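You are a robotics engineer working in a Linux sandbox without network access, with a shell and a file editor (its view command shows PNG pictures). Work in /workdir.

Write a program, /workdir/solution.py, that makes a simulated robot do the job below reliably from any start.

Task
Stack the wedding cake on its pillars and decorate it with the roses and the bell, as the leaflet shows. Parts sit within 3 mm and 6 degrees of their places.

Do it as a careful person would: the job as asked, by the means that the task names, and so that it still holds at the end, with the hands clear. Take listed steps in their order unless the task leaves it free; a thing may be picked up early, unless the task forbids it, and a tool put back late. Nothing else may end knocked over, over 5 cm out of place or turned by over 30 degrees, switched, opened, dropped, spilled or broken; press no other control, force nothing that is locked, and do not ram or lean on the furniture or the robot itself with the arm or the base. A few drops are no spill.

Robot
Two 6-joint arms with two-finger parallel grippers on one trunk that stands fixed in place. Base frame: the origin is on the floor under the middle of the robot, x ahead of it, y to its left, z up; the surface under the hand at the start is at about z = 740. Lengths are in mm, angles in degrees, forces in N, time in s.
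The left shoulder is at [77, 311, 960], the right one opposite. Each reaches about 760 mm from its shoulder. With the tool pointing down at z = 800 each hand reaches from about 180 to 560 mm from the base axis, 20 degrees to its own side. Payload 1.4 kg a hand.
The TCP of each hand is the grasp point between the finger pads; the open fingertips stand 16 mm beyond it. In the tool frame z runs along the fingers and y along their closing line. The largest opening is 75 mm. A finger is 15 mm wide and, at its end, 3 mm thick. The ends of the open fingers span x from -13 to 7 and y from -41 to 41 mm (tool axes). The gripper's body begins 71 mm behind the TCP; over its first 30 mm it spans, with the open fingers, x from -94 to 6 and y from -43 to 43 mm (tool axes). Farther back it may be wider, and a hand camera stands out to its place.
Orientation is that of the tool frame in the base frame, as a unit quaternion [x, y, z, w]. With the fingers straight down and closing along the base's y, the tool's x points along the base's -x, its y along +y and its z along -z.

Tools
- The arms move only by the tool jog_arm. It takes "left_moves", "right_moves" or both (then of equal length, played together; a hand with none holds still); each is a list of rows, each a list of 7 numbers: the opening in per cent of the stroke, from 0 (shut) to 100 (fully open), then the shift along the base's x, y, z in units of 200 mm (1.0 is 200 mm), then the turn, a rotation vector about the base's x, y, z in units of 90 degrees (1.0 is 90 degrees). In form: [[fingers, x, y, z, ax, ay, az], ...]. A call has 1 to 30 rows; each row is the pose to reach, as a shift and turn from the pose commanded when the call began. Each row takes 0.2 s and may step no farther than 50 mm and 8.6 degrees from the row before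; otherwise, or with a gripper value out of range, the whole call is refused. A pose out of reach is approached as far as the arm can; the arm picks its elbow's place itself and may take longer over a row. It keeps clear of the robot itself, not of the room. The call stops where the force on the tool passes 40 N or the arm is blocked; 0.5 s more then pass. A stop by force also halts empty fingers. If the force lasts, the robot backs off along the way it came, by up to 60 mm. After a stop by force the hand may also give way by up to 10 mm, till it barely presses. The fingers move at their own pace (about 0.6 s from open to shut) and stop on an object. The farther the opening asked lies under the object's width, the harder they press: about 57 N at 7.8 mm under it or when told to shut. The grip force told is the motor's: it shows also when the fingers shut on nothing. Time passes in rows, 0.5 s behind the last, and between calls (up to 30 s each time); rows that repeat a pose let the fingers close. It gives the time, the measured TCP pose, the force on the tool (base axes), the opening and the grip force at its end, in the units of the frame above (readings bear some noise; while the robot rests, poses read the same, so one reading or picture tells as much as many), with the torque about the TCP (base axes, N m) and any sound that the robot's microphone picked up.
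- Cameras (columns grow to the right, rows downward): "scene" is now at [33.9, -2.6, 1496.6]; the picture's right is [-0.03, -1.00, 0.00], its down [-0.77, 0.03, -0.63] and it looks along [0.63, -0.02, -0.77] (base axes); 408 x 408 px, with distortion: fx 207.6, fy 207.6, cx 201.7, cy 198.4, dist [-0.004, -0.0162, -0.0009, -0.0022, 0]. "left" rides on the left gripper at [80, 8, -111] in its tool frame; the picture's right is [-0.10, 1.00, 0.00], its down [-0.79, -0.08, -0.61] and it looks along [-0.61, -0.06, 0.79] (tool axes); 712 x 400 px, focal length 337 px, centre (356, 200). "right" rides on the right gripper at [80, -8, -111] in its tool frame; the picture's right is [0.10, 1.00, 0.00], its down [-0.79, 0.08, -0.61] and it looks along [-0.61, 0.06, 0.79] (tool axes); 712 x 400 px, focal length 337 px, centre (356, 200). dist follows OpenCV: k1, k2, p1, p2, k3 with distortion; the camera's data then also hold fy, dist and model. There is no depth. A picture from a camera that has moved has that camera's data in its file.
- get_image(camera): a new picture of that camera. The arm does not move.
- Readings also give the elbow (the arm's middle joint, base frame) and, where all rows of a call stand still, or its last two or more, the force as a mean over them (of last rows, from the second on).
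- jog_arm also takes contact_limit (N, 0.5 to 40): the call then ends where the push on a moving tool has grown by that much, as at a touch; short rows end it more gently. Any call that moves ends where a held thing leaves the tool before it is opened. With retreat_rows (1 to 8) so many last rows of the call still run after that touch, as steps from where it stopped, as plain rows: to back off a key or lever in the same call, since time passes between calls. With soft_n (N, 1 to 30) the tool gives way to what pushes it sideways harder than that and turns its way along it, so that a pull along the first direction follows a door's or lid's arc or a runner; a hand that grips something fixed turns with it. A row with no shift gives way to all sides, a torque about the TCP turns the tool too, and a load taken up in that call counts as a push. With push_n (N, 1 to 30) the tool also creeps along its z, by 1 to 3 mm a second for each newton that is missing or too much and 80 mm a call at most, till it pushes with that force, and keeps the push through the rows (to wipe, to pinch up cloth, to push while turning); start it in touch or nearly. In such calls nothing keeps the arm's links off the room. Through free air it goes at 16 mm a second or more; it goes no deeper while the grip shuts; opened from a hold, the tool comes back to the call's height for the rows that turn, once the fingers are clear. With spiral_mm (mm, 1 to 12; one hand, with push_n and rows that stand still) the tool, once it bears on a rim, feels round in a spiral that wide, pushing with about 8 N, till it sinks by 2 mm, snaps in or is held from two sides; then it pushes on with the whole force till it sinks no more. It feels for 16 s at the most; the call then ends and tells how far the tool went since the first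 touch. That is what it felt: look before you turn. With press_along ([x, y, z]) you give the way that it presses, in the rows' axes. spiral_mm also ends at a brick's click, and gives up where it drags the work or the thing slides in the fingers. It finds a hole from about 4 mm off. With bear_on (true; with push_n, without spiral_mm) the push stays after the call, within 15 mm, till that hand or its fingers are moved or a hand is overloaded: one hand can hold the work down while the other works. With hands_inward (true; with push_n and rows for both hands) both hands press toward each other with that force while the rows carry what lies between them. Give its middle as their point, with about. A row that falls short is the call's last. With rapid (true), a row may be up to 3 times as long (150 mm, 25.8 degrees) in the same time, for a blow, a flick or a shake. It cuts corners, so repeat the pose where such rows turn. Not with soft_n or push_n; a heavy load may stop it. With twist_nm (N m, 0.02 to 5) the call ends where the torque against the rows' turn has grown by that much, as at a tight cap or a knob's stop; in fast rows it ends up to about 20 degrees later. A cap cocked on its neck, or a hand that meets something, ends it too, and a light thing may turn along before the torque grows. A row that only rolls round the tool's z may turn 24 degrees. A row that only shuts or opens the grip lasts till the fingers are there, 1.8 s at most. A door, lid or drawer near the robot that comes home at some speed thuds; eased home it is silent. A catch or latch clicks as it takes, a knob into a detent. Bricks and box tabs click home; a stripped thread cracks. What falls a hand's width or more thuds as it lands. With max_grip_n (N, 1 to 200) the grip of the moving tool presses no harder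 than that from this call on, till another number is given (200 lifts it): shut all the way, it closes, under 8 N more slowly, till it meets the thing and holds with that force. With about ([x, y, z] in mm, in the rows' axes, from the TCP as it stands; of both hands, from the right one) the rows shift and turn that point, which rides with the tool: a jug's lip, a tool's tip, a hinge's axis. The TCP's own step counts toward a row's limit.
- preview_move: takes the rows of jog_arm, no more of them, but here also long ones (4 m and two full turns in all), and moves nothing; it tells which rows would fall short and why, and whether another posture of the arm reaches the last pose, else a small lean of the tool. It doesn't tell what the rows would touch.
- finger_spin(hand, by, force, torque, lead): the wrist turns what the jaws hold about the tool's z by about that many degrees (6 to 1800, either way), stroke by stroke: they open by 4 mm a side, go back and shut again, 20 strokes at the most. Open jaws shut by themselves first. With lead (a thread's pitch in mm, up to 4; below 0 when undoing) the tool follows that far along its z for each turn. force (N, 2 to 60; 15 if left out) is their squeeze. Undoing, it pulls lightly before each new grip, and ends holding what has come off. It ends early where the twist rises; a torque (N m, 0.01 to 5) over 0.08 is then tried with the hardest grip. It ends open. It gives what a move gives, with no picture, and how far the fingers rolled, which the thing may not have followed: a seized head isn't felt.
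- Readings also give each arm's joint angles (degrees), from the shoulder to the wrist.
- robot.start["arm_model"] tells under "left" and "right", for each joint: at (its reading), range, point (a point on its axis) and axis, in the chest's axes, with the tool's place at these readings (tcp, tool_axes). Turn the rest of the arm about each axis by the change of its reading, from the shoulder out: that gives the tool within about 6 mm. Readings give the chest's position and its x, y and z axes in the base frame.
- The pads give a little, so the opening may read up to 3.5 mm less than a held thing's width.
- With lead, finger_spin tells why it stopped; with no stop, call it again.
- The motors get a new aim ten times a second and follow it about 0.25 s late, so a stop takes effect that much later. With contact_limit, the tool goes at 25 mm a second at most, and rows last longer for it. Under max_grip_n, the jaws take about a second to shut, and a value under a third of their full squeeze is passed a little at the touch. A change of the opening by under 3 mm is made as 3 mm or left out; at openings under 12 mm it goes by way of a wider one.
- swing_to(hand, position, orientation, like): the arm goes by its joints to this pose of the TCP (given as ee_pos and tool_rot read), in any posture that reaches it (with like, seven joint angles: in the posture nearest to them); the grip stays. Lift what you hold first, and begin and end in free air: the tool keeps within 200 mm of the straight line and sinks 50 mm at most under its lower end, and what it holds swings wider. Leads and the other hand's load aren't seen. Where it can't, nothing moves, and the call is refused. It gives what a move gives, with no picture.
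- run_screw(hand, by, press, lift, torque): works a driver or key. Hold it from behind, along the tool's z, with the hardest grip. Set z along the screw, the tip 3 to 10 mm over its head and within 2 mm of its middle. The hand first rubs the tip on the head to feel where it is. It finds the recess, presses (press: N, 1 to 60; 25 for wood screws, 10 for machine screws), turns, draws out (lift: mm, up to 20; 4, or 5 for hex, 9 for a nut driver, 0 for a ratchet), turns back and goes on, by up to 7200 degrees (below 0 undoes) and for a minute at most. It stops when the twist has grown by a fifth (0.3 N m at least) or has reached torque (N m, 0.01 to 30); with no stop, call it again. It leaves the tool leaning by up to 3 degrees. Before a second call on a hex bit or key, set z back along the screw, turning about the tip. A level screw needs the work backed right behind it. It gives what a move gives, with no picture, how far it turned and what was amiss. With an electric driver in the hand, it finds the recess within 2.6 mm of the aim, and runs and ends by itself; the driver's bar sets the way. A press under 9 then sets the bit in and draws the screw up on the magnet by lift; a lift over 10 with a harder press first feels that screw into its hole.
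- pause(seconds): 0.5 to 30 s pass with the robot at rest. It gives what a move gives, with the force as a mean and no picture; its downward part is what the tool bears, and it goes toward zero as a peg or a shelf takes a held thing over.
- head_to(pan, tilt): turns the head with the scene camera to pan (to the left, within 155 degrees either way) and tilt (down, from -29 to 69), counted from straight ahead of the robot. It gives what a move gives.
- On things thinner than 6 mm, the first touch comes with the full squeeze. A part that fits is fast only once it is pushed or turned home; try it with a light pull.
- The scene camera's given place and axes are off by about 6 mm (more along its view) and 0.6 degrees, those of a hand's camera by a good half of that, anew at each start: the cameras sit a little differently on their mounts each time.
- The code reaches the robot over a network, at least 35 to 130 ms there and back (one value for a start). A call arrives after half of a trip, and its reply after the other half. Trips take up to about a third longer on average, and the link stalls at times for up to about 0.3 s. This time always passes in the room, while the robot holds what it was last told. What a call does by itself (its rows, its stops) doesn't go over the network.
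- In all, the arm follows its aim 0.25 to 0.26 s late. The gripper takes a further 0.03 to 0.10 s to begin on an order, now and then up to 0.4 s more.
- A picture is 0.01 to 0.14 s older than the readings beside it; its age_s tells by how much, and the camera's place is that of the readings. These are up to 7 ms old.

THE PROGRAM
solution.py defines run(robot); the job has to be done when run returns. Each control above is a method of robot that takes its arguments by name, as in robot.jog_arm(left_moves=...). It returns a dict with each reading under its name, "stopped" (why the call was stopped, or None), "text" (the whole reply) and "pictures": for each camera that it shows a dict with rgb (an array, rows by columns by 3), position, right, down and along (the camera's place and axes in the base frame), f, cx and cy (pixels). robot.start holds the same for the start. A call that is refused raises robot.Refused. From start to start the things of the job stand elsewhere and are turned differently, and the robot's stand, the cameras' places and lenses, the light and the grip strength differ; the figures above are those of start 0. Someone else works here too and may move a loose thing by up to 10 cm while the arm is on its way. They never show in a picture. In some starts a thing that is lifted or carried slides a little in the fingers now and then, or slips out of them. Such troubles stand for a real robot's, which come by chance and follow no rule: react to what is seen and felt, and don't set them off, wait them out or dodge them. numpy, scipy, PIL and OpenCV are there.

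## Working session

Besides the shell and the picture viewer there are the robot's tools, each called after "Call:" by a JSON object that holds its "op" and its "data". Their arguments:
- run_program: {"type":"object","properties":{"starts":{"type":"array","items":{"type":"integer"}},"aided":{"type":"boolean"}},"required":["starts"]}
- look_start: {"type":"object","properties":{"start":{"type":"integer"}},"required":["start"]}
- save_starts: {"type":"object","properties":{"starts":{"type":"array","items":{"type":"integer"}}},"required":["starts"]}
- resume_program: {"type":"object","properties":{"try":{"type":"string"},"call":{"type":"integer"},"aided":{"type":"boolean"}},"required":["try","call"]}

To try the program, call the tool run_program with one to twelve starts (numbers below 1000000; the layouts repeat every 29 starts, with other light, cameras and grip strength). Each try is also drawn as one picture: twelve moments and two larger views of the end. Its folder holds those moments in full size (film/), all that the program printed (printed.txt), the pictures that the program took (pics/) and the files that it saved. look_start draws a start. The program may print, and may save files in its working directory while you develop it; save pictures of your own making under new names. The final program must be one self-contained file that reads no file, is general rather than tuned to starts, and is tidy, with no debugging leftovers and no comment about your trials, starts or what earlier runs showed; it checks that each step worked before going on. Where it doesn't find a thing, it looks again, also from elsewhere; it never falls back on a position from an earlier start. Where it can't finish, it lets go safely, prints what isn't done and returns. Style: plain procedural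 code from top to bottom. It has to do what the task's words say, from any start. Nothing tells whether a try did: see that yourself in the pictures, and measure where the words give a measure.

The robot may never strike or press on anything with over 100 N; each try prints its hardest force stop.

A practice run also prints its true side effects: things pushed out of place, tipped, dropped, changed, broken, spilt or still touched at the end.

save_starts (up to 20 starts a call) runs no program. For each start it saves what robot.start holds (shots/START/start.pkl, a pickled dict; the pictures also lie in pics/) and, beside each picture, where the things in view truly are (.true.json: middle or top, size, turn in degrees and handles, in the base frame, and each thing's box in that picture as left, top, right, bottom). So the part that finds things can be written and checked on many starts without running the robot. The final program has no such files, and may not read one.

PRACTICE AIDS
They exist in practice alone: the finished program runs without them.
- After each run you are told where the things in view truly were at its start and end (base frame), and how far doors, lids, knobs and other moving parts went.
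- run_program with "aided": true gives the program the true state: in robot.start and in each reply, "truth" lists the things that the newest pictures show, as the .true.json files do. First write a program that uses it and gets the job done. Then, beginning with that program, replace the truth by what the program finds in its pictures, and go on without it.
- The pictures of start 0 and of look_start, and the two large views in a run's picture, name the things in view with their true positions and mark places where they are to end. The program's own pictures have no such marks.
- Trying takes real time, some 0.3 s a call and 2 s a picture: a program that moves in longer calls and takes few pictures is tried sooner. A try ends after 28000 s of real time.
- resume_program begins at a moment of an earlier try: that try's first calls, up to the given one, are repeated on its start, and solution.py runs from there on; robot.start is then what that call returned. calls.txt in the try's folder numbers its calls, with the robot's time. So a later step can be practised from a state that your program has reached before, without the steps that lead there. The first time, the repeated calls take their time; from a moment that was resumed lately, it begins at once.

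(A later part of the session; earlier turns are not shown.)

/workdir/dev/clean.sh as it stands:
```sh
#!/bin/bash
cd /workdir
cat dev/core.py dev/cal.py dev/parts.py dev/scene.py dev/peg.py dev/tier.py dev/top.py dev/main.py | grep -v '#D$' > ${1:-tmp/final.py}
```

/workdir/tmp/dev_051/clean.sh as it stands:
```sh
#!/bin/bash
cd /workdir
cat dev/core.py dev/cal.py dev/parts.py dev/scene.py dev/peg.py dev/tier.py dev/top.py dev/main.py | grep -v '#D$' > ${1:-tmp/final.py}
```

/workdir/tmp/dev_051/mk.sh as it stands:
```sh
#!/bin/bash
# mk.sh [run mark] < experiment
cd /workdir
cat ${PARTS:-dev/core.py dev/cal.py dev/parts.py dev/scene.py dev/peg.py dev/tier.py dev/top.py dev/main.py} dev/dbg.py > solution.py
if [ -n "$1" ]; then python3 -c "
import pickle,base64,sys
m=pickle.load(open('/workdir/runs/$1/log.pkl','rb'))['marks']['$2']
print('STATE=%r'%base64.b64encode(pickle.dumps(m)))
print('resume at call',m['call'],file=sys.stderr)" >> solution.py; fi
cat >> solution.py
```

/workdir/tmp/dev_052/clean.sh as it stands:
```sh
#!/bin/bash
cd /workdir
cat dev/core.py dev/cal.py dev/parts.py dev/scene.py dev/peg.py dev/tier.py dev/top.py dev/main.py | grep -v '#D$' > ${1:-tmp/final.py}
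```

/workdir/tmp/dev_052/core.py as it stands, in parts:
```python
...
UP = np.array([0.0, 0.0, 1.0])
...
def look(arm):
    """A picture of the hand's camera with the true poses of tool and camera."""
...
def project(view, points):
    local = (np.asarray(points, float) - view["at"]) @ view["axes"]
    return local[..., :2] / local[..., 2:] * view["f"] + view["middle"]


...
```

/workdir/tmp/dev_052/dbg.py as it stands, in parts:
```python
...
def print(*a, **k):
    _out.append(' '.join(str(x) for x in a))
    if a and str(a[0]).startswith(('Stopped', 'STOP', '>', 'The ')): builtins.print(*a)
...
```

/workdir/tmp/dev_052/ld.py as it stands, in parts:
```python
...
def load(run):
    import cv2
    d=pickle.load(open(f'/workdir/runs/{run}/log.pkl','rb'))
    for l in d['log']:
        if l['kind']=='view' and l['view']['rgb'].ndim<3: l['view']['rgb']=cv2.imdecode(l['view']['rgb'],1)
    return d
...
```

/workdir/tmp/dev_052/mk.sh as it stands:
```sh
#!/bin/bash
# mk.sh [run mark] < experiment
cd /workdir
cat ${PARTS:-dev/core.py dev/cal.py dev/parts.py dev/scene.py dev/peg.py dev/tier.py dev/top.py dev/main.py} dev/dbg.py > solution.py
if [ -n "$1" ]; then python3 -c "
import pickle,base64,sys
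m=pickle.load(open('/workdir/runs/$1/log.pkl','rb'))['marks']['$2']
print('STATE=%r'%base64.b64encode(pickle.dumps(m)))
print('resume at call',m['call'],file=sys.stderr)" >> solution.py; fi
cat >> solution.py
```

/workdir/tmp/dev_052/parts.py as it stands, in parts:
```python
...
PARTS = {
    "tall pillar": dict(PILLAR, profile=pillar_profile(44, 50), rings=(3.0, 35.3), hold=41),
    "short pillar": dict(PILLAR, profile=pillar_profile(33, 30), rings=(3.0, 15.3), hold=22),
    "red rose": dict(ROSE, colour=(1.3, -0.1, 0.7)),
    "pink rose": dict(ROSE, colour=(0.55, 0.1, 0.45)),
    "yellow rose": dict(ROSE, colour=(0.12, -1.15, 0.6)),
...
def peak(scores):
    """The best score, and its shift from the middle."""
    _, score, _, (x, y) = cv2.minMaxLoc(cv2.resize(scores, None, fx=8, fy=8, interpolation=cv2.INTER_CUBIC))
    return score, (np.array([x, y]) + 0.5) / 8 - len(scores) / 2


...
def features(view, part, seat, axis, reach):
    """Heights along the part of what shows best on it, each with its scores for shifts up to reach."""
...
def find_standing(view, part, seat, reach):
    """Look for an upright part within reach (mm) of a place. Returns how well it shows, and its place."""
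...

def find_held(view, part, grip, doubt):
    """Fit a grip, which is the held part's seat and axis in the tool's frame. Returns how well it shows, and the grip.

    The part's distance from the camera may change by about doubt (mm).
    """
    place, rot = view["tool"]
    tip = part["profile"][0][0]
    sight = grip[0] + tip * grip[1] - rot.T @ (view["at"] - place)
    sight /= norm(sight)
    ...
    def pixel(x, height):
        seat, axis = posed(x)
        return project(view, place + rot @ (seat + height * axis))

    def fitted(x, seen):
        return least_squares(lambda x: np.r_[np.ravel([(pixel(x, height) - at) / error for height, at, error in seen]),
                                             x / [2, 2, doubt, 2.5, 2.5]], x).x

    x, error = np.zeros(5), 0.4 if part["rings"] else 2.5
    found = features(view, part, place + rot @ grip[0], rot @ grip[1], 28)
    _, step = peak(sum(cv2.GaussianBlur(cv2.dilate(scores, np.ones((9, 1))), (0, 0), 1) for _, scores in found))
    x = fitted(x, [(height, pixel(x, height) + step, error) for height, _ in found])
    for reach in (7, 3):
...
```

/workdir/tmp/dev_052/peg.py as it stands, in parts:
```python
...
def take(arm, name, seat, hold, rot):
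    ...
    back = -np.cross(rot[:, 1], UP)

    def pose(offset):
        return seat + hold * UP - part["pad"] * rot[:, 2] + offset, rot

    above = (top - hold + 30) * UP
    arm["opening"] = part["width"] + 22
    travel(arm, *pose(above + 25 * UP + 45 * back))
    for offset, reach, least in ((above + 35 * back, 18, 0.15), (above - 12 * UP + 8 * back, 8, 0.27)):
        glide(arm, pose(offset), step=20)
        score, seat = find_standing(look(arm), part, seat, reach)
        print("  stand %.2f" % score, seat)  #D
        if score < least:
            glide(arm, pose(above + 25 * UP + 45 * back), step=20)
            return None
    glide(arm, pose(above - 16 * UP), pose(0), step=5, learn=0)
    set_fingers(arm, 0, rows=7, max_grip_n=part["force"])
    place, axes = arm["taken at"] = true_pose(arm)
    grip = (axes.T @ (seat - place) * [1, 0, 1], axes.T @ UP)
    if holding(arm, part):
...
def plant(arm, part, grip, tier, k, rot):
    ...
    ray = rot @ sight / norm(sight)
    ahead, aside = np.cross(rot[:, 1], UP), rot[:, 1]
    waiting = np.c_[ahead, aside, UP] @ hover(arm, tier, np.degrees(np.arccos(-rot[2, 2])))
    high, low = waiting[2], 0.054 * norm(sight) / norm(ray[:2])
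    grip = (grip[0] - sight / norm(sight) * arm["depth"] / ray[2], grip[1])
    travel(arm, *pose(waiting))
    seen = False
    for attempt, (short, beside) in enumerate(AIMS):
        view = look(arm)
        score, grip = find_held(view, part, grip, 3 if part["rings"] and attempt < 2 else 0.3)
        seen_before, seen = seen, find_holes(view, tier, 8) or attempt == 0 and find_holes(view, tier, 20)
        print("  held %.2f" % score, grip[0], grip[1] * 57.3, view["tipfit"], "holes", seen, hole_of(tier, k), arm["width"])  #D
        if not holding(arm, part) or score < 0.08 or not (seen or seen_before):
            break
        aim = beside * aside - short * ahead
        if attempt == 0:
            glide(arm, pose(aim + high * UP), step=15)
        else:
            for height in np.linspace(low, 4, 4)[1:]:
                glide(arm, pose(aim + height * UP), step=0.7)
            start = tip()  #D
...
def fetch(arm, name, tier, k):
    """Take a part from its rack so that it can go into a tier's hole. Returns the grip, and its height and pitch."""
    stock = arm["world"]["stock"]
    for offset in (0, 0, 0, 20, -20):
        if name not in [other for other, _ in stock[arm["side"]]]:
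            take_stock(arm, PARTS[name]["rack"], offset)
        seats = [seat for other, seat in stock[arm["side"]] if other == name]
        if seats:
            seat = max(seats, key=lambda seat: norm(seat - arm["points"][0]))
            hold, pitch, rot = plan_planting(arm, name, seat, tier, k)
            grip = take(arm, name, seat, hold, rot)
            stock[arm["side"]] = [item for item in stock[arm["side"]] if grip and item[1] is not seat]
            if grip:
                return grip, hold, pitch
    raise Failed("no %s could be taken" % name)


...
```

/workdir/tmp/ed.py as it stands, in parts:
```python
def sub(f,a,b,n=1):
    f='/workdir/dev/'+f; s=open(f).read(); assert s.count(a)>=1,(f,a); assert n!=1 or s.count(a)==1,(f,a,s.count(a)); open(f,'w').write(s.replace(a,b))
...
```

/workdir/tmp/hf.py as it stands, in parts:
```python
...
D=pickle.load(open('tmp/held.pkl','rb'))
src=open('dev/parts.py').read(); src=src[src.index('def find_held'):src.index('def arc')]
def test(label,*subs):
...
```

```bash
cd /workdir; python3 - <<'E'
exec(open('/workdir/tmp/ed.py').read())
sub('parts.py','''        return least_squares(lambda x: np.r_[np.ravel([(pixel(x, height) - at) / error for height, at, error in seen]),
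                                             x / [2, 2, doubt, 2.5, 2.5]], x).x

    x, error = np.zeros(5), 0.4 if part["rings"] else 2.5
''','''        return least_squares(lambda x: np.r_[np.ravel([(pixel(x, height) - at) / error for height, at, error in seen]),
                                             x / [2, 2, doubt, lean, 2.5]], x).x

    # A ring shows its height better than its place sideways, and the pads keep a pillar from leaning sideways.
    error, lean = (np.array([1.0, 0.4]), 1.0) if part["rings"] else (2.5, 2.5)
    x = np.zeros(5)
''')
sub('peg.py','for offset in (0, 0, 0, 20, -20):','for offset in (0, 0, 20, -20, 0, 20):')
E
cat > tmp/fs_make.py <<'E'
exec(open('/workdir/tmp/w.py').read())
import re,glob,pickle
num=lambda s:[float(x) for x in re.findall(r'-?\d+\.?\d*',s)]
out=[]
for f in sorted(glob.glob('runs/048*/dbg.txt')+glob.glob('runs/05[02]*/dbg.txt')):
    run=f.split('/')[1]; LV=[l['view'] for l in load(run)['log'] if l['kind']=='view' and l['tag']=='take']; i=0
    for l in open(f):
        if l.startswith('plan'):
            name=' '.join(l.split()[1:3]) if 'bell' not in l else 'bell'; pl=l.strip(); n=0
        elif l.startswith('  stand'):
            v=num(l); out.append(dict(run=run,name=name,plan=pl,n=n,score=v[0],seat=np.array(v[1:4]),view=LV[i])); i+=1; n+=1
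    assert i==len(LV),(run,i,len(LV))
out=[o for o in out if 'pillar' in o['name']]
pickle.dump(out,open('tmp/stand.pkl','wb')); print(len(out))
E
python3 tmp/fs_make.py
cat > tmp/fs.py <<'E'
exec(open('/workdir/tmp/w.py').read())
import pickle
D=pickle.load(open('tmp/stand.pkl','rb'))
rs=np.random.RandomState(0)
P=[];N=[]
def ringscore(v,part,seat):
    return [peak(s)[0] for _,s in features(v,part,seat,UP,3)]
for o in D:
    v=dict(o['view'],rgb=o['view']['rgb'].astype(np.float32)); part=PARTS[o['name']]
    sc,seat=find_standing(v,part,o['seat'],8); P.append([o['n'],sc,*ringscore(v,part,seat)])
    if sc<0.36: print(o['run'],o['plan'],np.array(P[-1]))
    for _ in range(2):
        a=rs.uniform(0,6.28); s0=o['seat']+rs.uniform(40,110)*np.array([np.cos(a),np.sin(a),0])
        p=project(v,s0)
        if (s0-v['at'])@v['axes'][:,2]<80 or not(60<p[0]<650 and 20<p[1]<200): continue
        sc,seat=find_standing(v,part,s0,18); N.append([o['n'],sc,*ringscore(v,part,seat)])
P=np.array(P);N=np.array(N)
for q in (0,1,5,25,50,75,90): print(q,np.percentile(P[:,1:],q,axis=0),np.percentile(N[:,1:],q,axis=0))
lo=N[N[:,1]<0.3]; print(len(N),len(lo))
for q in (25,50,75,90,95,99): print(q,np.percentile(lo[:,1:],q,axis=0))
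for t in (0.08,0.1,0.12,0.15,0.2,0.27): print(t,np.mean(lo[:,1]>t).round(3),[np.mean((lo[:,1]>t)&(lo[:,3]>u)).round(3) for u in (0.1,0.15,0.2)])
E
python3 tmp/fs.py
```

```text
393
048_start33 plan short pillar 1 room 2.5 hold 22 pitch 42 [-15] [0.   0.35 0.32 0.38]
048_start34 plan tall pillar 1 room 2.5 hold 23 pitch 45 [-5] [0.   0.32 0.64 0.6 ]
050_start34 plan tall pillar 1 room 2.5 hold 23 pitch 45 [-5] [0.   0.35 0.58 0.57]
052_start68 plan tall pillar 1 room 2.5 hold 41 pitch 33 [-12] [0.   0.34 0.09 0.24]
052_start68 plan tall pillar 1 room 2.5 hold 41 pitch 33 [-12] [1.   0.33 0.13 0.31]
052_start68 plan short pillar 1 room 2.5 hold 22 pitch 39 [-16] [0.   0.33 0.17 0.26]
052_start68 plan short pillar 1 room 2.5 hold 22 pitch 39 [-16] [1.   0.32 0.23 0.32]
052_start76 plan tall pillar 1 room 2.5 hold 27 pitch 48 [8] [0.   0.15 0.27 0.46]
052_start76 plan tall pillar 1 room 2.5 hold 27 pitch 48 [8] [0.   0.22 0.26 0.45]
052_start76 plan tall pillar 1 room 2.5 hold 27 pitch 48 [8] [1.   0.35 0.43 0.52]
0 [0.15 0.01 0.18] [ 0.   -0.02 -0.01]
1 [0.33 0.05 0.22] [ 0.01 -0.01 -0.01]
5 [0.46 0.14 0.29] [ 0.01 -0.   -0.  ]
25 [0.56 0.28 0.4 ] [0.04 0.   0.  ]
50 [0.62 0.4  0.47] [0.08 0.01 0.01]
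75 [0.69 0.52 0.54] [0.14 0.05 0.04]
90 [0.74 0.63 0.62] [0.26 0.4  0.2 ]
577 528
25 [0.04 0.   0.  ]
50 [0.07 0.01 0.01]
75 [0.12 0.03 0.03]
90 [0.19 0.12 0.06]
95 [0.2  0.42 0.12]
99 [0.27 0.61 0.3 ]
0.08 0.47 [np.float64(0.053), np.float64(0.025), np.float64(0.019)]
0.1 0.348 [np.float64(0.049), np.float64(0.025), np.float64(0.019)]
0.12 0.254 [np.float64(0.038), np.float64(0.021), np.float64(0.017)]
0.15 0.17 [np.float64(0.021), np.float64(0.015), np.float64(0.013)]
0.2 0.057 [np.float64(0.0), np.float64(0.0), np.float64(0.0)]
0.27 0.008 [np.float64(0.0), np.float64(0.0), np.float64(0.0)]
```

```bash
cd /workdir; python3 - <<'E'
exec(open('/workdir/tmp/ed.py').read())
sub('parts.py','''def find_held(view, part, grip, doubt):''','''def upper_ring(view, part, seat):
    """How well the upper gold ring of a pillar that stands at seat shows."""
    return peak(features(view, part, seat, UP, 3)[1][1])[0]


def find_held(view, part, grip, doubt):''')
sub('peg.py','''        score, seat = find_standing(look(arm), part, seat, reach)
''','''        view = look(arm)
        score, seat = find_standing(view, part, seat, reach)
        if part["rings"]:
            score = (score + upper_ring(view, part, seat)) / 2
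''')
sub('peg.py','8 * back, 8, 0.27)','8 * back, 8, 0.22)')
E
cat >> tmp/fs.py <<'E'
m=(P[:,1]+P[:,3])/2; print('pos',np.sort(m[P[:,0]==0])[:5],np.sort(m[P[:,0]==1])[:5]); m=(lo[:,1]+lo[:,3])/2; print('neg',np.mean(m>.15),np.mean(m>.22))
E
python3 tmp/fs.py | tail -2; sed -n '150,260p' <(cut -c1-150 runs/052_start76/dbg.txt | grep -v '^  tiers')
```

```text
pos [0.29 0.29 0.31 0.32 0.33] [0.32 0.32 0.38 0.39 0.4 ]
neg 0.028409090909090908 0.011363636363636364
  bear [0.6 0.3 2. ] [-0.2  0.  -0.2] gap 0.6 lag [14, 12]
  bear [ 0.1  0.5 -0.5] [-0.5  0.4 -0.4] gap 1.5 lag [3, 3]
  bear [-2.3 -0.  -1.5] [ 0.5 -0.1 -0.9] gap 11.0 lag [3, 1]
  bear [-2.3  0.4 -2.7] [-1.2  1.6 -0.7] gap 13.1 lag [7, 3]
find middle [0, 1, 2, 3] [392.98 -64.95 920.34] -1.4
find middle [0, 1, 2, 3] [393.13 -64.72 919.59] -1.4
middle on [  3.04   0.79 102.78] -0.09602584254530822
MARK middle 326
plan short pillar 1 room 2.5 hold 22 pitch 36 [-19]
  stand 0.46 [633.59 101.76 783.71]
  stand 0.62 [631.79 102.73 783.71]
  took 17.2 [12.11  0.   14.55]
  held 0.46 [11.88  0.24 13.  ] [-35.4   -0.52 -45.05] (0.95, array([-0.56, -2.81])) holes [0, 1, 2, 3] [414.11 -86.62 920.7 ] 17.2
  held 0.46 [11.54  0.29 13.75] [-35.67  -0.59 -44.84] (0.95, array([-0.81, -1.44])) holes [1, 2] [413.94 -86.24 920.5 ] 17.2
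  start [-0.37 -0.76  4.97] touch [ -0.    -0.18 -13.46]
  rest [0.69 0.19 1.39]
  check 0.32 [ 0.22 -0.28  0.  ] False
plan short pillar 2 room 2.5 hold 22 pitch 27 [-15]
  stand 0.64 [615.13 151.49 783.71]
  stand 0.73 [613.99 151.38 783.71]
  took 17.6 [ 7.49 -0.   17.85]
  held 0.42 [ 7.81  0.1  15.73] [-27.37   0.12 -50.34] (0.97, array([-0.44, -1.44])) holes [0, 2, 3] [371.92 -85.73 921.01] 17.6
  held 0.42 [ 7.83  0.12 15.81] [-27.97   0.01 -50.01] (0.9, array([-1.31, -1.31])) holes [0, 2, 3] [372.   -85.34 920.75] 17.6
  start [-0.77  1.38  3.75] touch [ -0.91  -0.03 -11.44]
  rest [-0.    0.09  2.44]
  check 0.40 [ 0.76 -0.99  0.  ] False
plan short pillar 0 room 2.5 hold 22 pitch 27 [-10]
  stand 0.69 [598.22 201.44 783.71]
  stand 0.81 [597.33 200.67 783.71]
  took 17.2 [ 8.28 -0.   18.19]
  held 0.43 [ 9.07 -0.22 16.48] [-28.     0.11 -49.99] (0.98, array([-0.31, -2.19])) holes [0, 3] [415.31 -43.86 920.39] 17.2
  held 0.44 [ 8.85 -0.44 16.88] [-27.93   0.04 -50.03] (0.93, array([ 0.31, -0.56])) holes [0, 3] [414.93 -43.76 920.06] 17.2
  start [-1.55 -0.94  4.28] touch [ -0.2   -0.39 -12.65]
  rest [ 1.11 -0.38  4.19]
  check 0.29 [ 0.9  -0.75  0.  ] False
plan short pillar 3 room 2.5 hold 22 pitch 24 [-5]
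  stand 0.79 [581.2  250.44 783.71]
  stand 0.80 [579.47 250.62 783.71]
  took 17.6 [ 7.35 -0.   18.82]
  held 0.42 [ 7.49 -0.18 16.93] [-24.71   0.17 -51.7 ] (0.97, array([-0.31, -1.31])) holes [3] [373.35 -44.16 920.11] 17.6
  held 0.42 [ 7.1  -0.31 17.49] [-24.16   0.29 -51.96] (0.79, array([-1.19,  0.19])) holes [3] [373.19 -43.72 920.1 ] 17.6
  start [-1.1  -0.17  4.64] touch [  0.11  -0.04 -11.59]
  rest [-0.35  0.13  0.72]
  check 0.35 [-0.51 -0.34  0.  ] False
MARK shorts 420
  rings 0.041 [-0.12  0.55 -0.4   0.12] [0.045, 0.049, 0.039, 0.033]
find middle True [393.77 -64.86 919.7 ] -1.2
  rings 0.048 [-0.4   0.    0.32  0.  ] [0.057, 0.066, 0.042, 0.028]
find middle True [393.37 -64.86 920.02] -1.2
find top [0] [ 336.49 -283.3   796.  ] 0.0
find top [0] [ 336.14 -283.01  796.  ] 0.0
top up 40 56.0 0.51 [ 1.33  2.73 -0.84] -16.1 [0.92 0.26]
  rings 0.047 [ 0.38  1.13 -0.42 -0.67] [0.071, 0.084, 0.025, 0.006]
  top 0.45 [ 0.72 -0.48  0.6 ] -1.3 rel [ 37.04 -84.19  33.16] 56.0
  rings 0.077 [-0.19 -0.19  0.    0.38] [0.116, 0.057, 0.073, 0.061]
  top 0.43 [ 0.39 -0.26  0.58] 0.0 rel [ 0.89 -0.63 21.79] 56.0
  rings 0.073 [0.13 0.61 0.53 0.94] [0.109, 0.135, -0.001, 0.046]
  top 0.45 [-0.54  0.4  -0.55] 1.7 rel [1.75 0.37 1.68] 56.0
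hole [-1.6  -1.74 73.86]
MARK top 449
plan bell 0 room 2.5 hold 19 pitch 33 [-20]
  stand 0.59 [ 500.17 -456.2   770.04]
  stand 0.59 [ 499.71 -456.81  770.04]
  took 23.2 [ 7.26 -0.   25.6 ]
  held 0.35 [ 8.04 -0.37 25.64] [-31.67   2.49 -47.69] (0.93, array([-5.81, -1.94])) holes [0] [392.94 -64.69 994.04] 22.4
  held 0.38 [ 7.93 -1.11 25.6 ] [-31.68   1.61 -47.72] (0.99, array([2.56, 0.19])) holes [0] [392.75 -64.33 994.04] 22.4
  start [-0.95 -0.28  3.51] touch [ 3.32 -0.51  0.64]
  held 0.42 [ 6.53 -1.02 29.03] [-31.89   1.26 -47.59] (0.99, array([ 1.06, -0.44])) holes [0] [392.9  -63.99 994.06] 22.4
  start [-1.15 -0.09  4.96] touch [ -0.88  -0.27 -12.98]
  rest [ 0.13 -1.47  1.95]
  check 0.50 [0.48 0.93 0.  ] False
```

```bash
cd /workdir; cat dev/tier.py dev/top.py
```

```text
# ---------------------------------------------------------------- the middle tier, between two open hands

# Where the open fingers meet the plate's rim (tool frame), the tier's weight, each finger's squeeze (both in N),
# and the height of the plate over the bottom tier once it stands on the pillars.
RIM_TOUCH = np.array([[-7.0, -37.5, 11], [-7.0, 37.5, 11]])
MIDDLE_WEIGHT = 4.5
SQUEEZE = 1.3
CRADLE_SEAT = 49.5 * UP


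def cradle(centre, heading, gap=0.0):
    """The tool's pose at which both open fingers stand a gap away from the rim of the plate with this centre."""
    rot = attitude(heading, 42)
    return centre - (61.5 + gap) * spin(heading)[:, 0] - rot @ RIM_TOUCH.mean(0), rot


def touches(pose):
    return pose[0] + RIM_TOUCH @ pose[1].T


def rigid_terms(points):
    """How a small shift and turn about the origin move points."""
    return np.vstack([np.c_[np.eye(3), np.cross(np.eye(3), point).T] for point in points])


def cradle_pushes(headings, squeeze, weight):
    """Each hand's force and moment that squeeze the plate, bear a weight and balance each other."""
    poses = [cradle(np.zeros(3), heading) for heading in headings]
    points = np.vstack([touches(pose) for pose in poses])
    balance, forces = rigid_terms(points).T, -squeeze * points.ravel() / 72
    forces += np.linalg.pinv(balance) @ (np.r_[weight * UP, 0, 0, 0] - balance @ forces)
    return [rigid_terms(touches(pose) - pose[0]).T @ part for pose, part in zip(poses, forces.reshape(2, 6))]


def bear(arms, hold, step=6.0, learn=0.0, **changes):
    """Take both hands evenly to a changed hold. Returns the shift and turn by which the plate is off."""
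    goal, keys = dict(hold, **changes), ("centres", "headings", "gap", "squeeze", "weight")
    strides = (step, step / 4, step, 0.8, 0.8)
    count = int(1 + max(np.abs(goal[key] - hold[key]).max() / stride for key, stride in zip(keys, strides)))
    poses, pushes = [], []
    for share in np.arange(1, count + 1) / count:
        centres, headings, gap, squeeze, weight = [hold[key] + share * (goal[key] - hold[key]) for key in keys]
        near = [cradle(np.zeros(3), heading, gap) for heading in headings]
        shift, swing = hold["bias"][:3], turn(hold["bias"][3:])
        poses.append([(centre + shift + swing @ place, swing @ rot) for centre, (place, rot) in zip(centres, near)])
        pushes.append(cradle_pushes(headings, squeeze, weight))
    paths = [guided(arm, [pose[k] for pose in poses], [push[k] for push in pushes]) for k, arm in enumerate(arms)]
    stopped = play_together(arms, [path + path[-1:] * (1 + max(map(len, paths)) - len(path)) for path in paths])
    hold.update(changes)
    if stopped:
        hold.update(squeeze=0, weight=0)
        raise Failed("the hands did not get through (%s)" % stopped)
    points = np.vstack([touches(pose) for pose in near])
    found = np.vstack([touches(true_pose(arm)) - centre for arm, centre in zip(arms, centres)])
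    off = np.linalg.lstsq(rigid_terms(points), (found - points).ravel(), rcond=None)[0]
    hold["bias"] = hold["bias"] - learn * off
    hold["has plate"] = np.linalg.norm(found - off[:3], axis=1).mean() > 64
    print("  bear", off[:3].round(1), np.degrees(off[3:]).round(1), "gap %.1f" % np.mean(np.linalg.norm((found - off[:3])[:, :2], axis=1) - 72), "lag", [round(norm(a["aim"][0] - a["read"][0])) for a in arms])  #D
    return off


def plan_cradle(arms, start, goal, swing):
    """The hands' headings, and the turn of the tier, that take it from start to goal with most room."""
    posts, angles, best = posts_of(arms[0]["world"], "middle"), np.arange(10, 131, 4), (-np.inf,)

    def rooms(arm, centre, turned, stops):
        free = [min(room(arm, *cradle(centre + up * UP, heading, gap), 75, posts) for up, gap in stops)
                for heading in turned - arm["sign"] * angles]
        return np.minimum(np.minimum(free, 10), np.where(np.isinf(np.roll(free, 1) + np.roll(free, -1)), 3, 10))

    taking = [rooms(arm, start, 0, [(0, 10), (goal[2] - start[2] + 35, 0)]) for arm in arms]
    for turned in (swing + 45) % 90 - 45 + np.array([0, -90, 90]):
        left, right = np.minimum(taking, [rooms(arm, goal, turned, [(0, 12), (35, 0), (70, 14)]) for arm in arms])
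        askew = np.abs(180 - angles[:, None] - angles)
        scores = np.where(askew < 50, np.minimum(left[:, None], right) - askew / 8 - 6 * (abs(turned) > 45), -np.inf)
        if scores.max() > best[0]:
            i, j = np.unravel_index(scores.argmax(), scores.shape)
            best = (scores.max(), np.array([-angles[i], angles[j]], float), turned, min(left[i], right[j]))
    print("cradle", best)  #D
    if best[0] == -np.inf or best[3] < -3:
        raise Failed("the hands have no room to take the middle tier")
    return best[1:3]


def seat_middle(arms, hold, bottom):
    """Lower the feet of the middle tier, held over the tall pillars, into their cups. Returns whether they went in."""
    headings = hold["headings"]
    for shift in ([0, 0, 0], [0, 0, 0], [3, 0, 0], [-3, 0, 0], [0, 3, 0], [0, -3, 0]):
        seen = [dict(bottom), dict(bottom)]
        found = [tier for arm, tier in zip(arms, seen) if find_pillars(look(arm), tier, [12, 12, 4, 8])]
        if not found or not hold["has plate"]:
            return False
        goal = np.array([tier["top"] for tier in (found[0], found[-1])]) + CRADLE_SEAT + shift
        swing = np.mean([tier["yaw"] for tier in found]) - bottom["yaw"]
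        for height, step in ((26, 2), (21, 1), (17, 1)):
            bear(arms, hold, step, 0.7, centres=goal + height * UP, headings=headings + swing)
        if bear(arms, hold, 1.2, centres=goal + 3 * UP)[2] < 4.5:
            bear(arms, hold, 1.5, centres=goal - UP)
            return True
        bear(arms, hold, 3, centres=goal + 32 * UP)
    return False


def carry_middle(arms, centres, headings, turned, bottom):
    """Lift the middle tier, which each hand has seen at one of centres, and set it on the tall pillars.

    If they don't take it, it goes back to where it stood. Returns whether it is on the pillars.
    """
    over = np.array([bottom["top"] + CRADLE_SEAT + 32 * UP] * 2)
    raised = np.c_[centres[:, :2], over[:, 2]]
    hold = {"centres": centres + 130 * UP, "headings": headings, "gap": 12,
            "squeeze": 0, "weight": 0, "bias": np.zeros(6)}
    bear(arms, hold, 15, 0.8, centres=centres + 14 * UP, gap=10)
    stacked = False
    try:
        bear(arms, hold, 3, centres=centres)
        bear(arms, hold, 3, gap=0)
        bear(arms, hold, squeeze=SQUEEZE)
        if hold["has plate"]:
            bear(arms, hold, 3, 0.8, centres=centres + 15 * UP, weight=MIDDLE_WEIGHT)
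        if hold["has plate"]:
            bear(arms, hold, 6, 0.8, centres=raised)
            bear(arms, hold, 6, 0.8, centres=over, headings=headings + turned)
            stacked = seat_middle(arms, hold, bottom)
    except Failed as reason:
        print("The middle tier is set down again, as %s." % reason)
    if hold["weight"] and not stacked:
        if norm(hold["centres"] - centres) > 30:
            bear(arms, hold, 3, centres=np.c_[hold["centres"][:, :2], over[:, 2]])
            bear(arms, hold, 6, 0.8, centres=raised, headings=headings)
            bear(arms, hold, 6, 0.8, centres=centres + 12 * UP)
        bear(arms, hold, 1.5, centres=centres)
    bear(arms, hold, weight=0)
    bear(arms, hold, squeeze=0)
    bear(arms, hold, 3, gap=12)
    bear(arms, hold, 10, centres=hold["centres"] + 71 * UP, gap=14)
    return stacked


def stack_middle(left, right):
    """Set the middle tier on the tall pillars, with both hands at the rim of its plate."""
    arms, world = [left, right], left["world"]
    bottom, middle = world["tiers"]["bottom"], world["tiers"]["middle"]
    for _ in range(3):
        find_tier(left, middle)
        seen = [dict(middle)]
        park(left)
        find_tier(right, middle)
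        seen.append(dict(middle))
        swing = bottom["yaw"] - middle["yaw"]
        headings, turned = plan_cradle(arms, middle["top"] - 55 * UP, bottom["top"] + CRADLE_SEAT, swing)
        for k in (1, 0):
            travel(arms[k], *cradle(seen[k]["top"] + 75 * UP, headings[k], 12))
        there = all(len(find_holes(look(arm), tier, 12)) >= 3 for arm, tier in zip(arms, seen))
        print("hover", there, [tier["top"] for tier in seen])  #D
        centres = np.array([tier["top"] for tier in seen]) - 55 * UP
        stacked = there and carry_middle(arms, centres, headings, turned, bottom)
        if stacked:
            middle["top"], middle["yaw"] = bottom["top"] + 104 * UP, bottom["yaw"]
        park(right)
        if stacked:
            find_tier(left, middle)
            print("middle on", middle["top"] - bottom["top"], middle["yaw"] - bottom["yaw"])  #D
            return
        park(left)
        survey(head_view(left["robot"]), world)
        find_tier(right, bottom)
        park(right)
    raise Failed("the middle tier did not go into its pillars")


# ---------------------------------------------------------------- the top tier, in one hand

TOP_TIER = {"width": 57, "force": 4.5}


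def slope(image):
    return np.tanh(np.hypot(cv2.Sobel(image, -1, 1, 0), cv2.Sobel(image, -1, 0, 1)) / 1.2)


def top_layers(view, base, yaw):
    """The top tier's rim, ribbon and piping, each as its marks in a picture and its points."""
    logs = np.log(cv2.GaussianBlur(view["rgb"], (0, 0), 0.7) + 8)
    rim, piping = arc(view, base + 14 * UP, 41.7, 105, 31), arc(view, base + 48.3 * UP, 30, 62, 63)
    rim[:, 2] -= np.clip(8 * np.cos(np.radians(np.linspace(-105, 105, 31))) - 2.4, -2, 2)
    around = np.arctan2(piping[:, 1] - base[1], piping[:, 0] - base[0]) - np.radians(yaw)
    piping[:, 2] -= 11.2 * np.abs(np.sin(4 * around))
    return [(slope(logs[..., 2]), rim), (slope(logs[..., 0] - logs[..., 1]), arc(view, base + 31 * UP, 30.2, 62, 15)),
            (np.tanh(edges(logs[..., 2] - logs[..., 1], 3) / 0.06), piping)]


def find_top(view, base, yaw=None):
    """Fit the middle of the top tier's feet and, from its piping, its yaw. Returns how well it shows, and these two."""
    base = base + search(view, top_layers(view, base, 0)[:2], base, [7, 7, 6, 0])[1][:3]
    yaw = max(np.arange(-21, 22, 3) + (yaw or 0), key=lambda yaw: sample(view, *top_layers(view, base, yaw)[2]))
    score, change = search(view, top_layers(view, base, yaw), base, [3, 3, 3, 4])
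    return score, base + change[:3], yaw + change[3]


def foot_score(view, base, yaw):
    """How well the nearest foot shows under the top tier's rim if the tier has this yaw."""
    foot = min(base + HOLES["middle"] @ spin(yaw).T, key=lambda foot: norm(foot - view["at"]))
    marks = slope(np.log(cv2.GaussianBlur(view["rgb"].mean(2), (0, 0), 0.7) + 8))
    return sample(view, cv2.dilate(marks, np.ones((5, 5))), arc(view, foot, 4.3, 50, 7))


def yaw_of(axes):
    return np.degrees(np.arctan2(axes[1, 0], axes[0, 0]))


def take_top(arm, posts):
    """Grip the top tier lightly by its sides and lift it a little.

    Returns the middle of its feet and its axes in the tool's frame, or None.
    """
    tiers = arm["world"]["tiers"]
    base = tiers["top"]["top"] * [1, 1, 0] + TABLE * UP
    heights = (39, 105, tiers["middle"]["top"][2] - TABLE + 100)

    def merit(heading):
        free = min(room(arm, base + up * UP, attitude(heading, 42), 75, posts) for up in heights)
        return min(free, 14) - abs(heading - 45) / 40

    rot = attitude(max(range(-90, 101, 10), key=merit), 42)
    travel(arm, base + 105 * UP, rot)
    if not find_holes(look(arm), tiers["top"], 10):
        return None
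    base[:2] = tiers["top"]["top"][:2]
    glide(arm, (base + 75 * UP, rot), step=8)
    glide(arm, (base + 39 * UP, rot), step=5)
    set_fingers(arm, 0, rows=9, max_grip_n=TOP_TIER["force"])
    place, rot = arm["taken at"] = true_pose(arm)
    if not holding(arm, TOP_TIER):
        return None
    glide(arm, (place + 20 * UP, rot), step=3)
    if not holding(arm, TOP_TIER):
        return None
    view = look(arm)
    score, seen, yaw = find_top(view, base + view["tool"][0] - place)
    feet = [foot_score(view, seen, yaw + extra) for extra in (0, 45)]
    print("top up", round(yaw_of(-rot)), arm["width"], "%.2f" % score, seen - base - view["tool"][0] + place, round(yaw, 1), np.round(feet, 2))  #D
    if score < 0.25:
        glide(arm, (place, rot), step=2)
        return None
    place, rot = view["tool"]
    return rot.T @ (seen - place), rot.T @ spin(yaw + 45 * np.argmax(feet))


def seat_top(arm, grip, middle, posts):
    """Lower the held top tier's feet into the short pillars. Returns whether they went in."""
    def pose(offset, quarter):
        axes = spin(middle["yaw"] + quarter) @ grip[1].T
        return middle["top"] + 18 * UP + spin(yaw_of(-axes)) @ offset - axes @ grip[0], axes

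    def measure(spans):
        view = look(arm)
        place, rot = view["tool"]
        score, base, yaw = find_top(view, place + rot @ grip[0], yaw_of(rot @ grip[1]))
        seen = find_pillars(view, middle, spans) and score > 0.2 and holding(arm, TOP_TIER)
        print("  top %.2f" % score, base - place - rot @ grip[0], round(yaw - yaw_of(rot @ grip[1]), 1), "rel", base - middle["top"] - 18 * UP, arm["width"])  #D
        return seen, base[2] - middle["top"][2] - 18, (rot.T @ (base - place), rot.T @ spin(yaw))

    def merit(quarter):
        free = min(room(arm, *pose(offset, quarter), 75, posts) for offset in (side, [0, 0, 0], [0, 0, 55]))
        return min(free, 20) - abs(yaw_of(-pose(side, quarter)[1]) - 35) / 20

    side = [-45, 78 * arm["sign"], 35]
    quarter = max((0, 90, 180, 270), key=merit)
    place, rot = true_pose(arm)
    glide(arm, (np.r_[place[:2], pose(side, quarter)[0][2]], rot), pose(side, quarter), step=14)
    seen, _, grip = measure([12, 12, 4, 6])
    if not seen:
        return False
    glide(arm, pose([0, 0, 30], quarter), step=8)
    for x, y in ((0, 0), (0, 0), (3, 0), (-3, 0), (0, 3), (0, -3)):
        glide(arm, pose([x, y, 21], quarter), step=3)
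        _, _, grip = measure([6, 6, 0, 2])
        if not holding(arm, TOP_TIER):
            break
        for height in (18, 16):
            glide(arm, pose([x, y, height], quarter), step=1)
        glide(arm, pose([x, y, 0], quarter), step=1.2, learn=0)
        _, above, grip = measure([4, 4, 2, 1])
        if above < 7:
            return True
    glide(arm, pose([0, 0, 35], quarter), step=5)
    return False


def stack_top(arm):
    """Set the top tier on the short pillars; it goes back on the table if they don't take it."""
    middle, top = arm["world"]["tiers"]["middle"], arm["world"]["tiers"]["top"]
    for _ in range(3):
        find_tier(arm, middle)
        find_tier(arm, top)
        posts = posts_of(arm["world"], "top")
        grip, stacked = take_top(arm, posts), False
        try:
            stacked = grip and seat_top(arm, grip, middle, posts)
        finally:
            if grip and not stacked and holding(arm, TOP_TIER):
                place, rot = arm["taken at"]
                glide(arm, (np.r_[place[:2], true_pose(arm)[0][2]], rot), (place + 12 * UP, rot), step=14)
                glide(arm, (place, rot), step=2, learn=0)
            release(arm, 75)
            place, rot = true_pose(arm)
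            glide(arm, (place + 55 * UP, rot), step=8)
        if stacked:
            top["top"], top["yaw"] = middle["top"] + 74 * UP, middle["yaw"]
            if not find_holes(look(arm), top, 8):
                find_tier(arm, top)
            print("hole", top["top"] - middle["top"])  #D
            return
    raise Failed("the top tier did not go into its pillars")
```

```bash
cd /workdir; dev/mk.sh < /dev/null; python3 -c "import ast;ast.parse(open('solution.py').read())"; dev/clean.sh; python3 tmp/lint.py tmp/final.py; awk 'length>120' tmp/final.py
```

```text
unused globals ['run']
single keys ['true', 'arm_model', 'chest position', 'axis', 'point', 'tool_axes', '_ee_pos', '_tool_rot', '_joint angles', '_width', '_moves', 'fell short', 'edge', 'marks', 'dist', 'fy', 'the hands have no room to take the middle tier', 'the middle tier did not go into its pillars', 'the top tier did not go into its pillars', 'the cake was not found']
```

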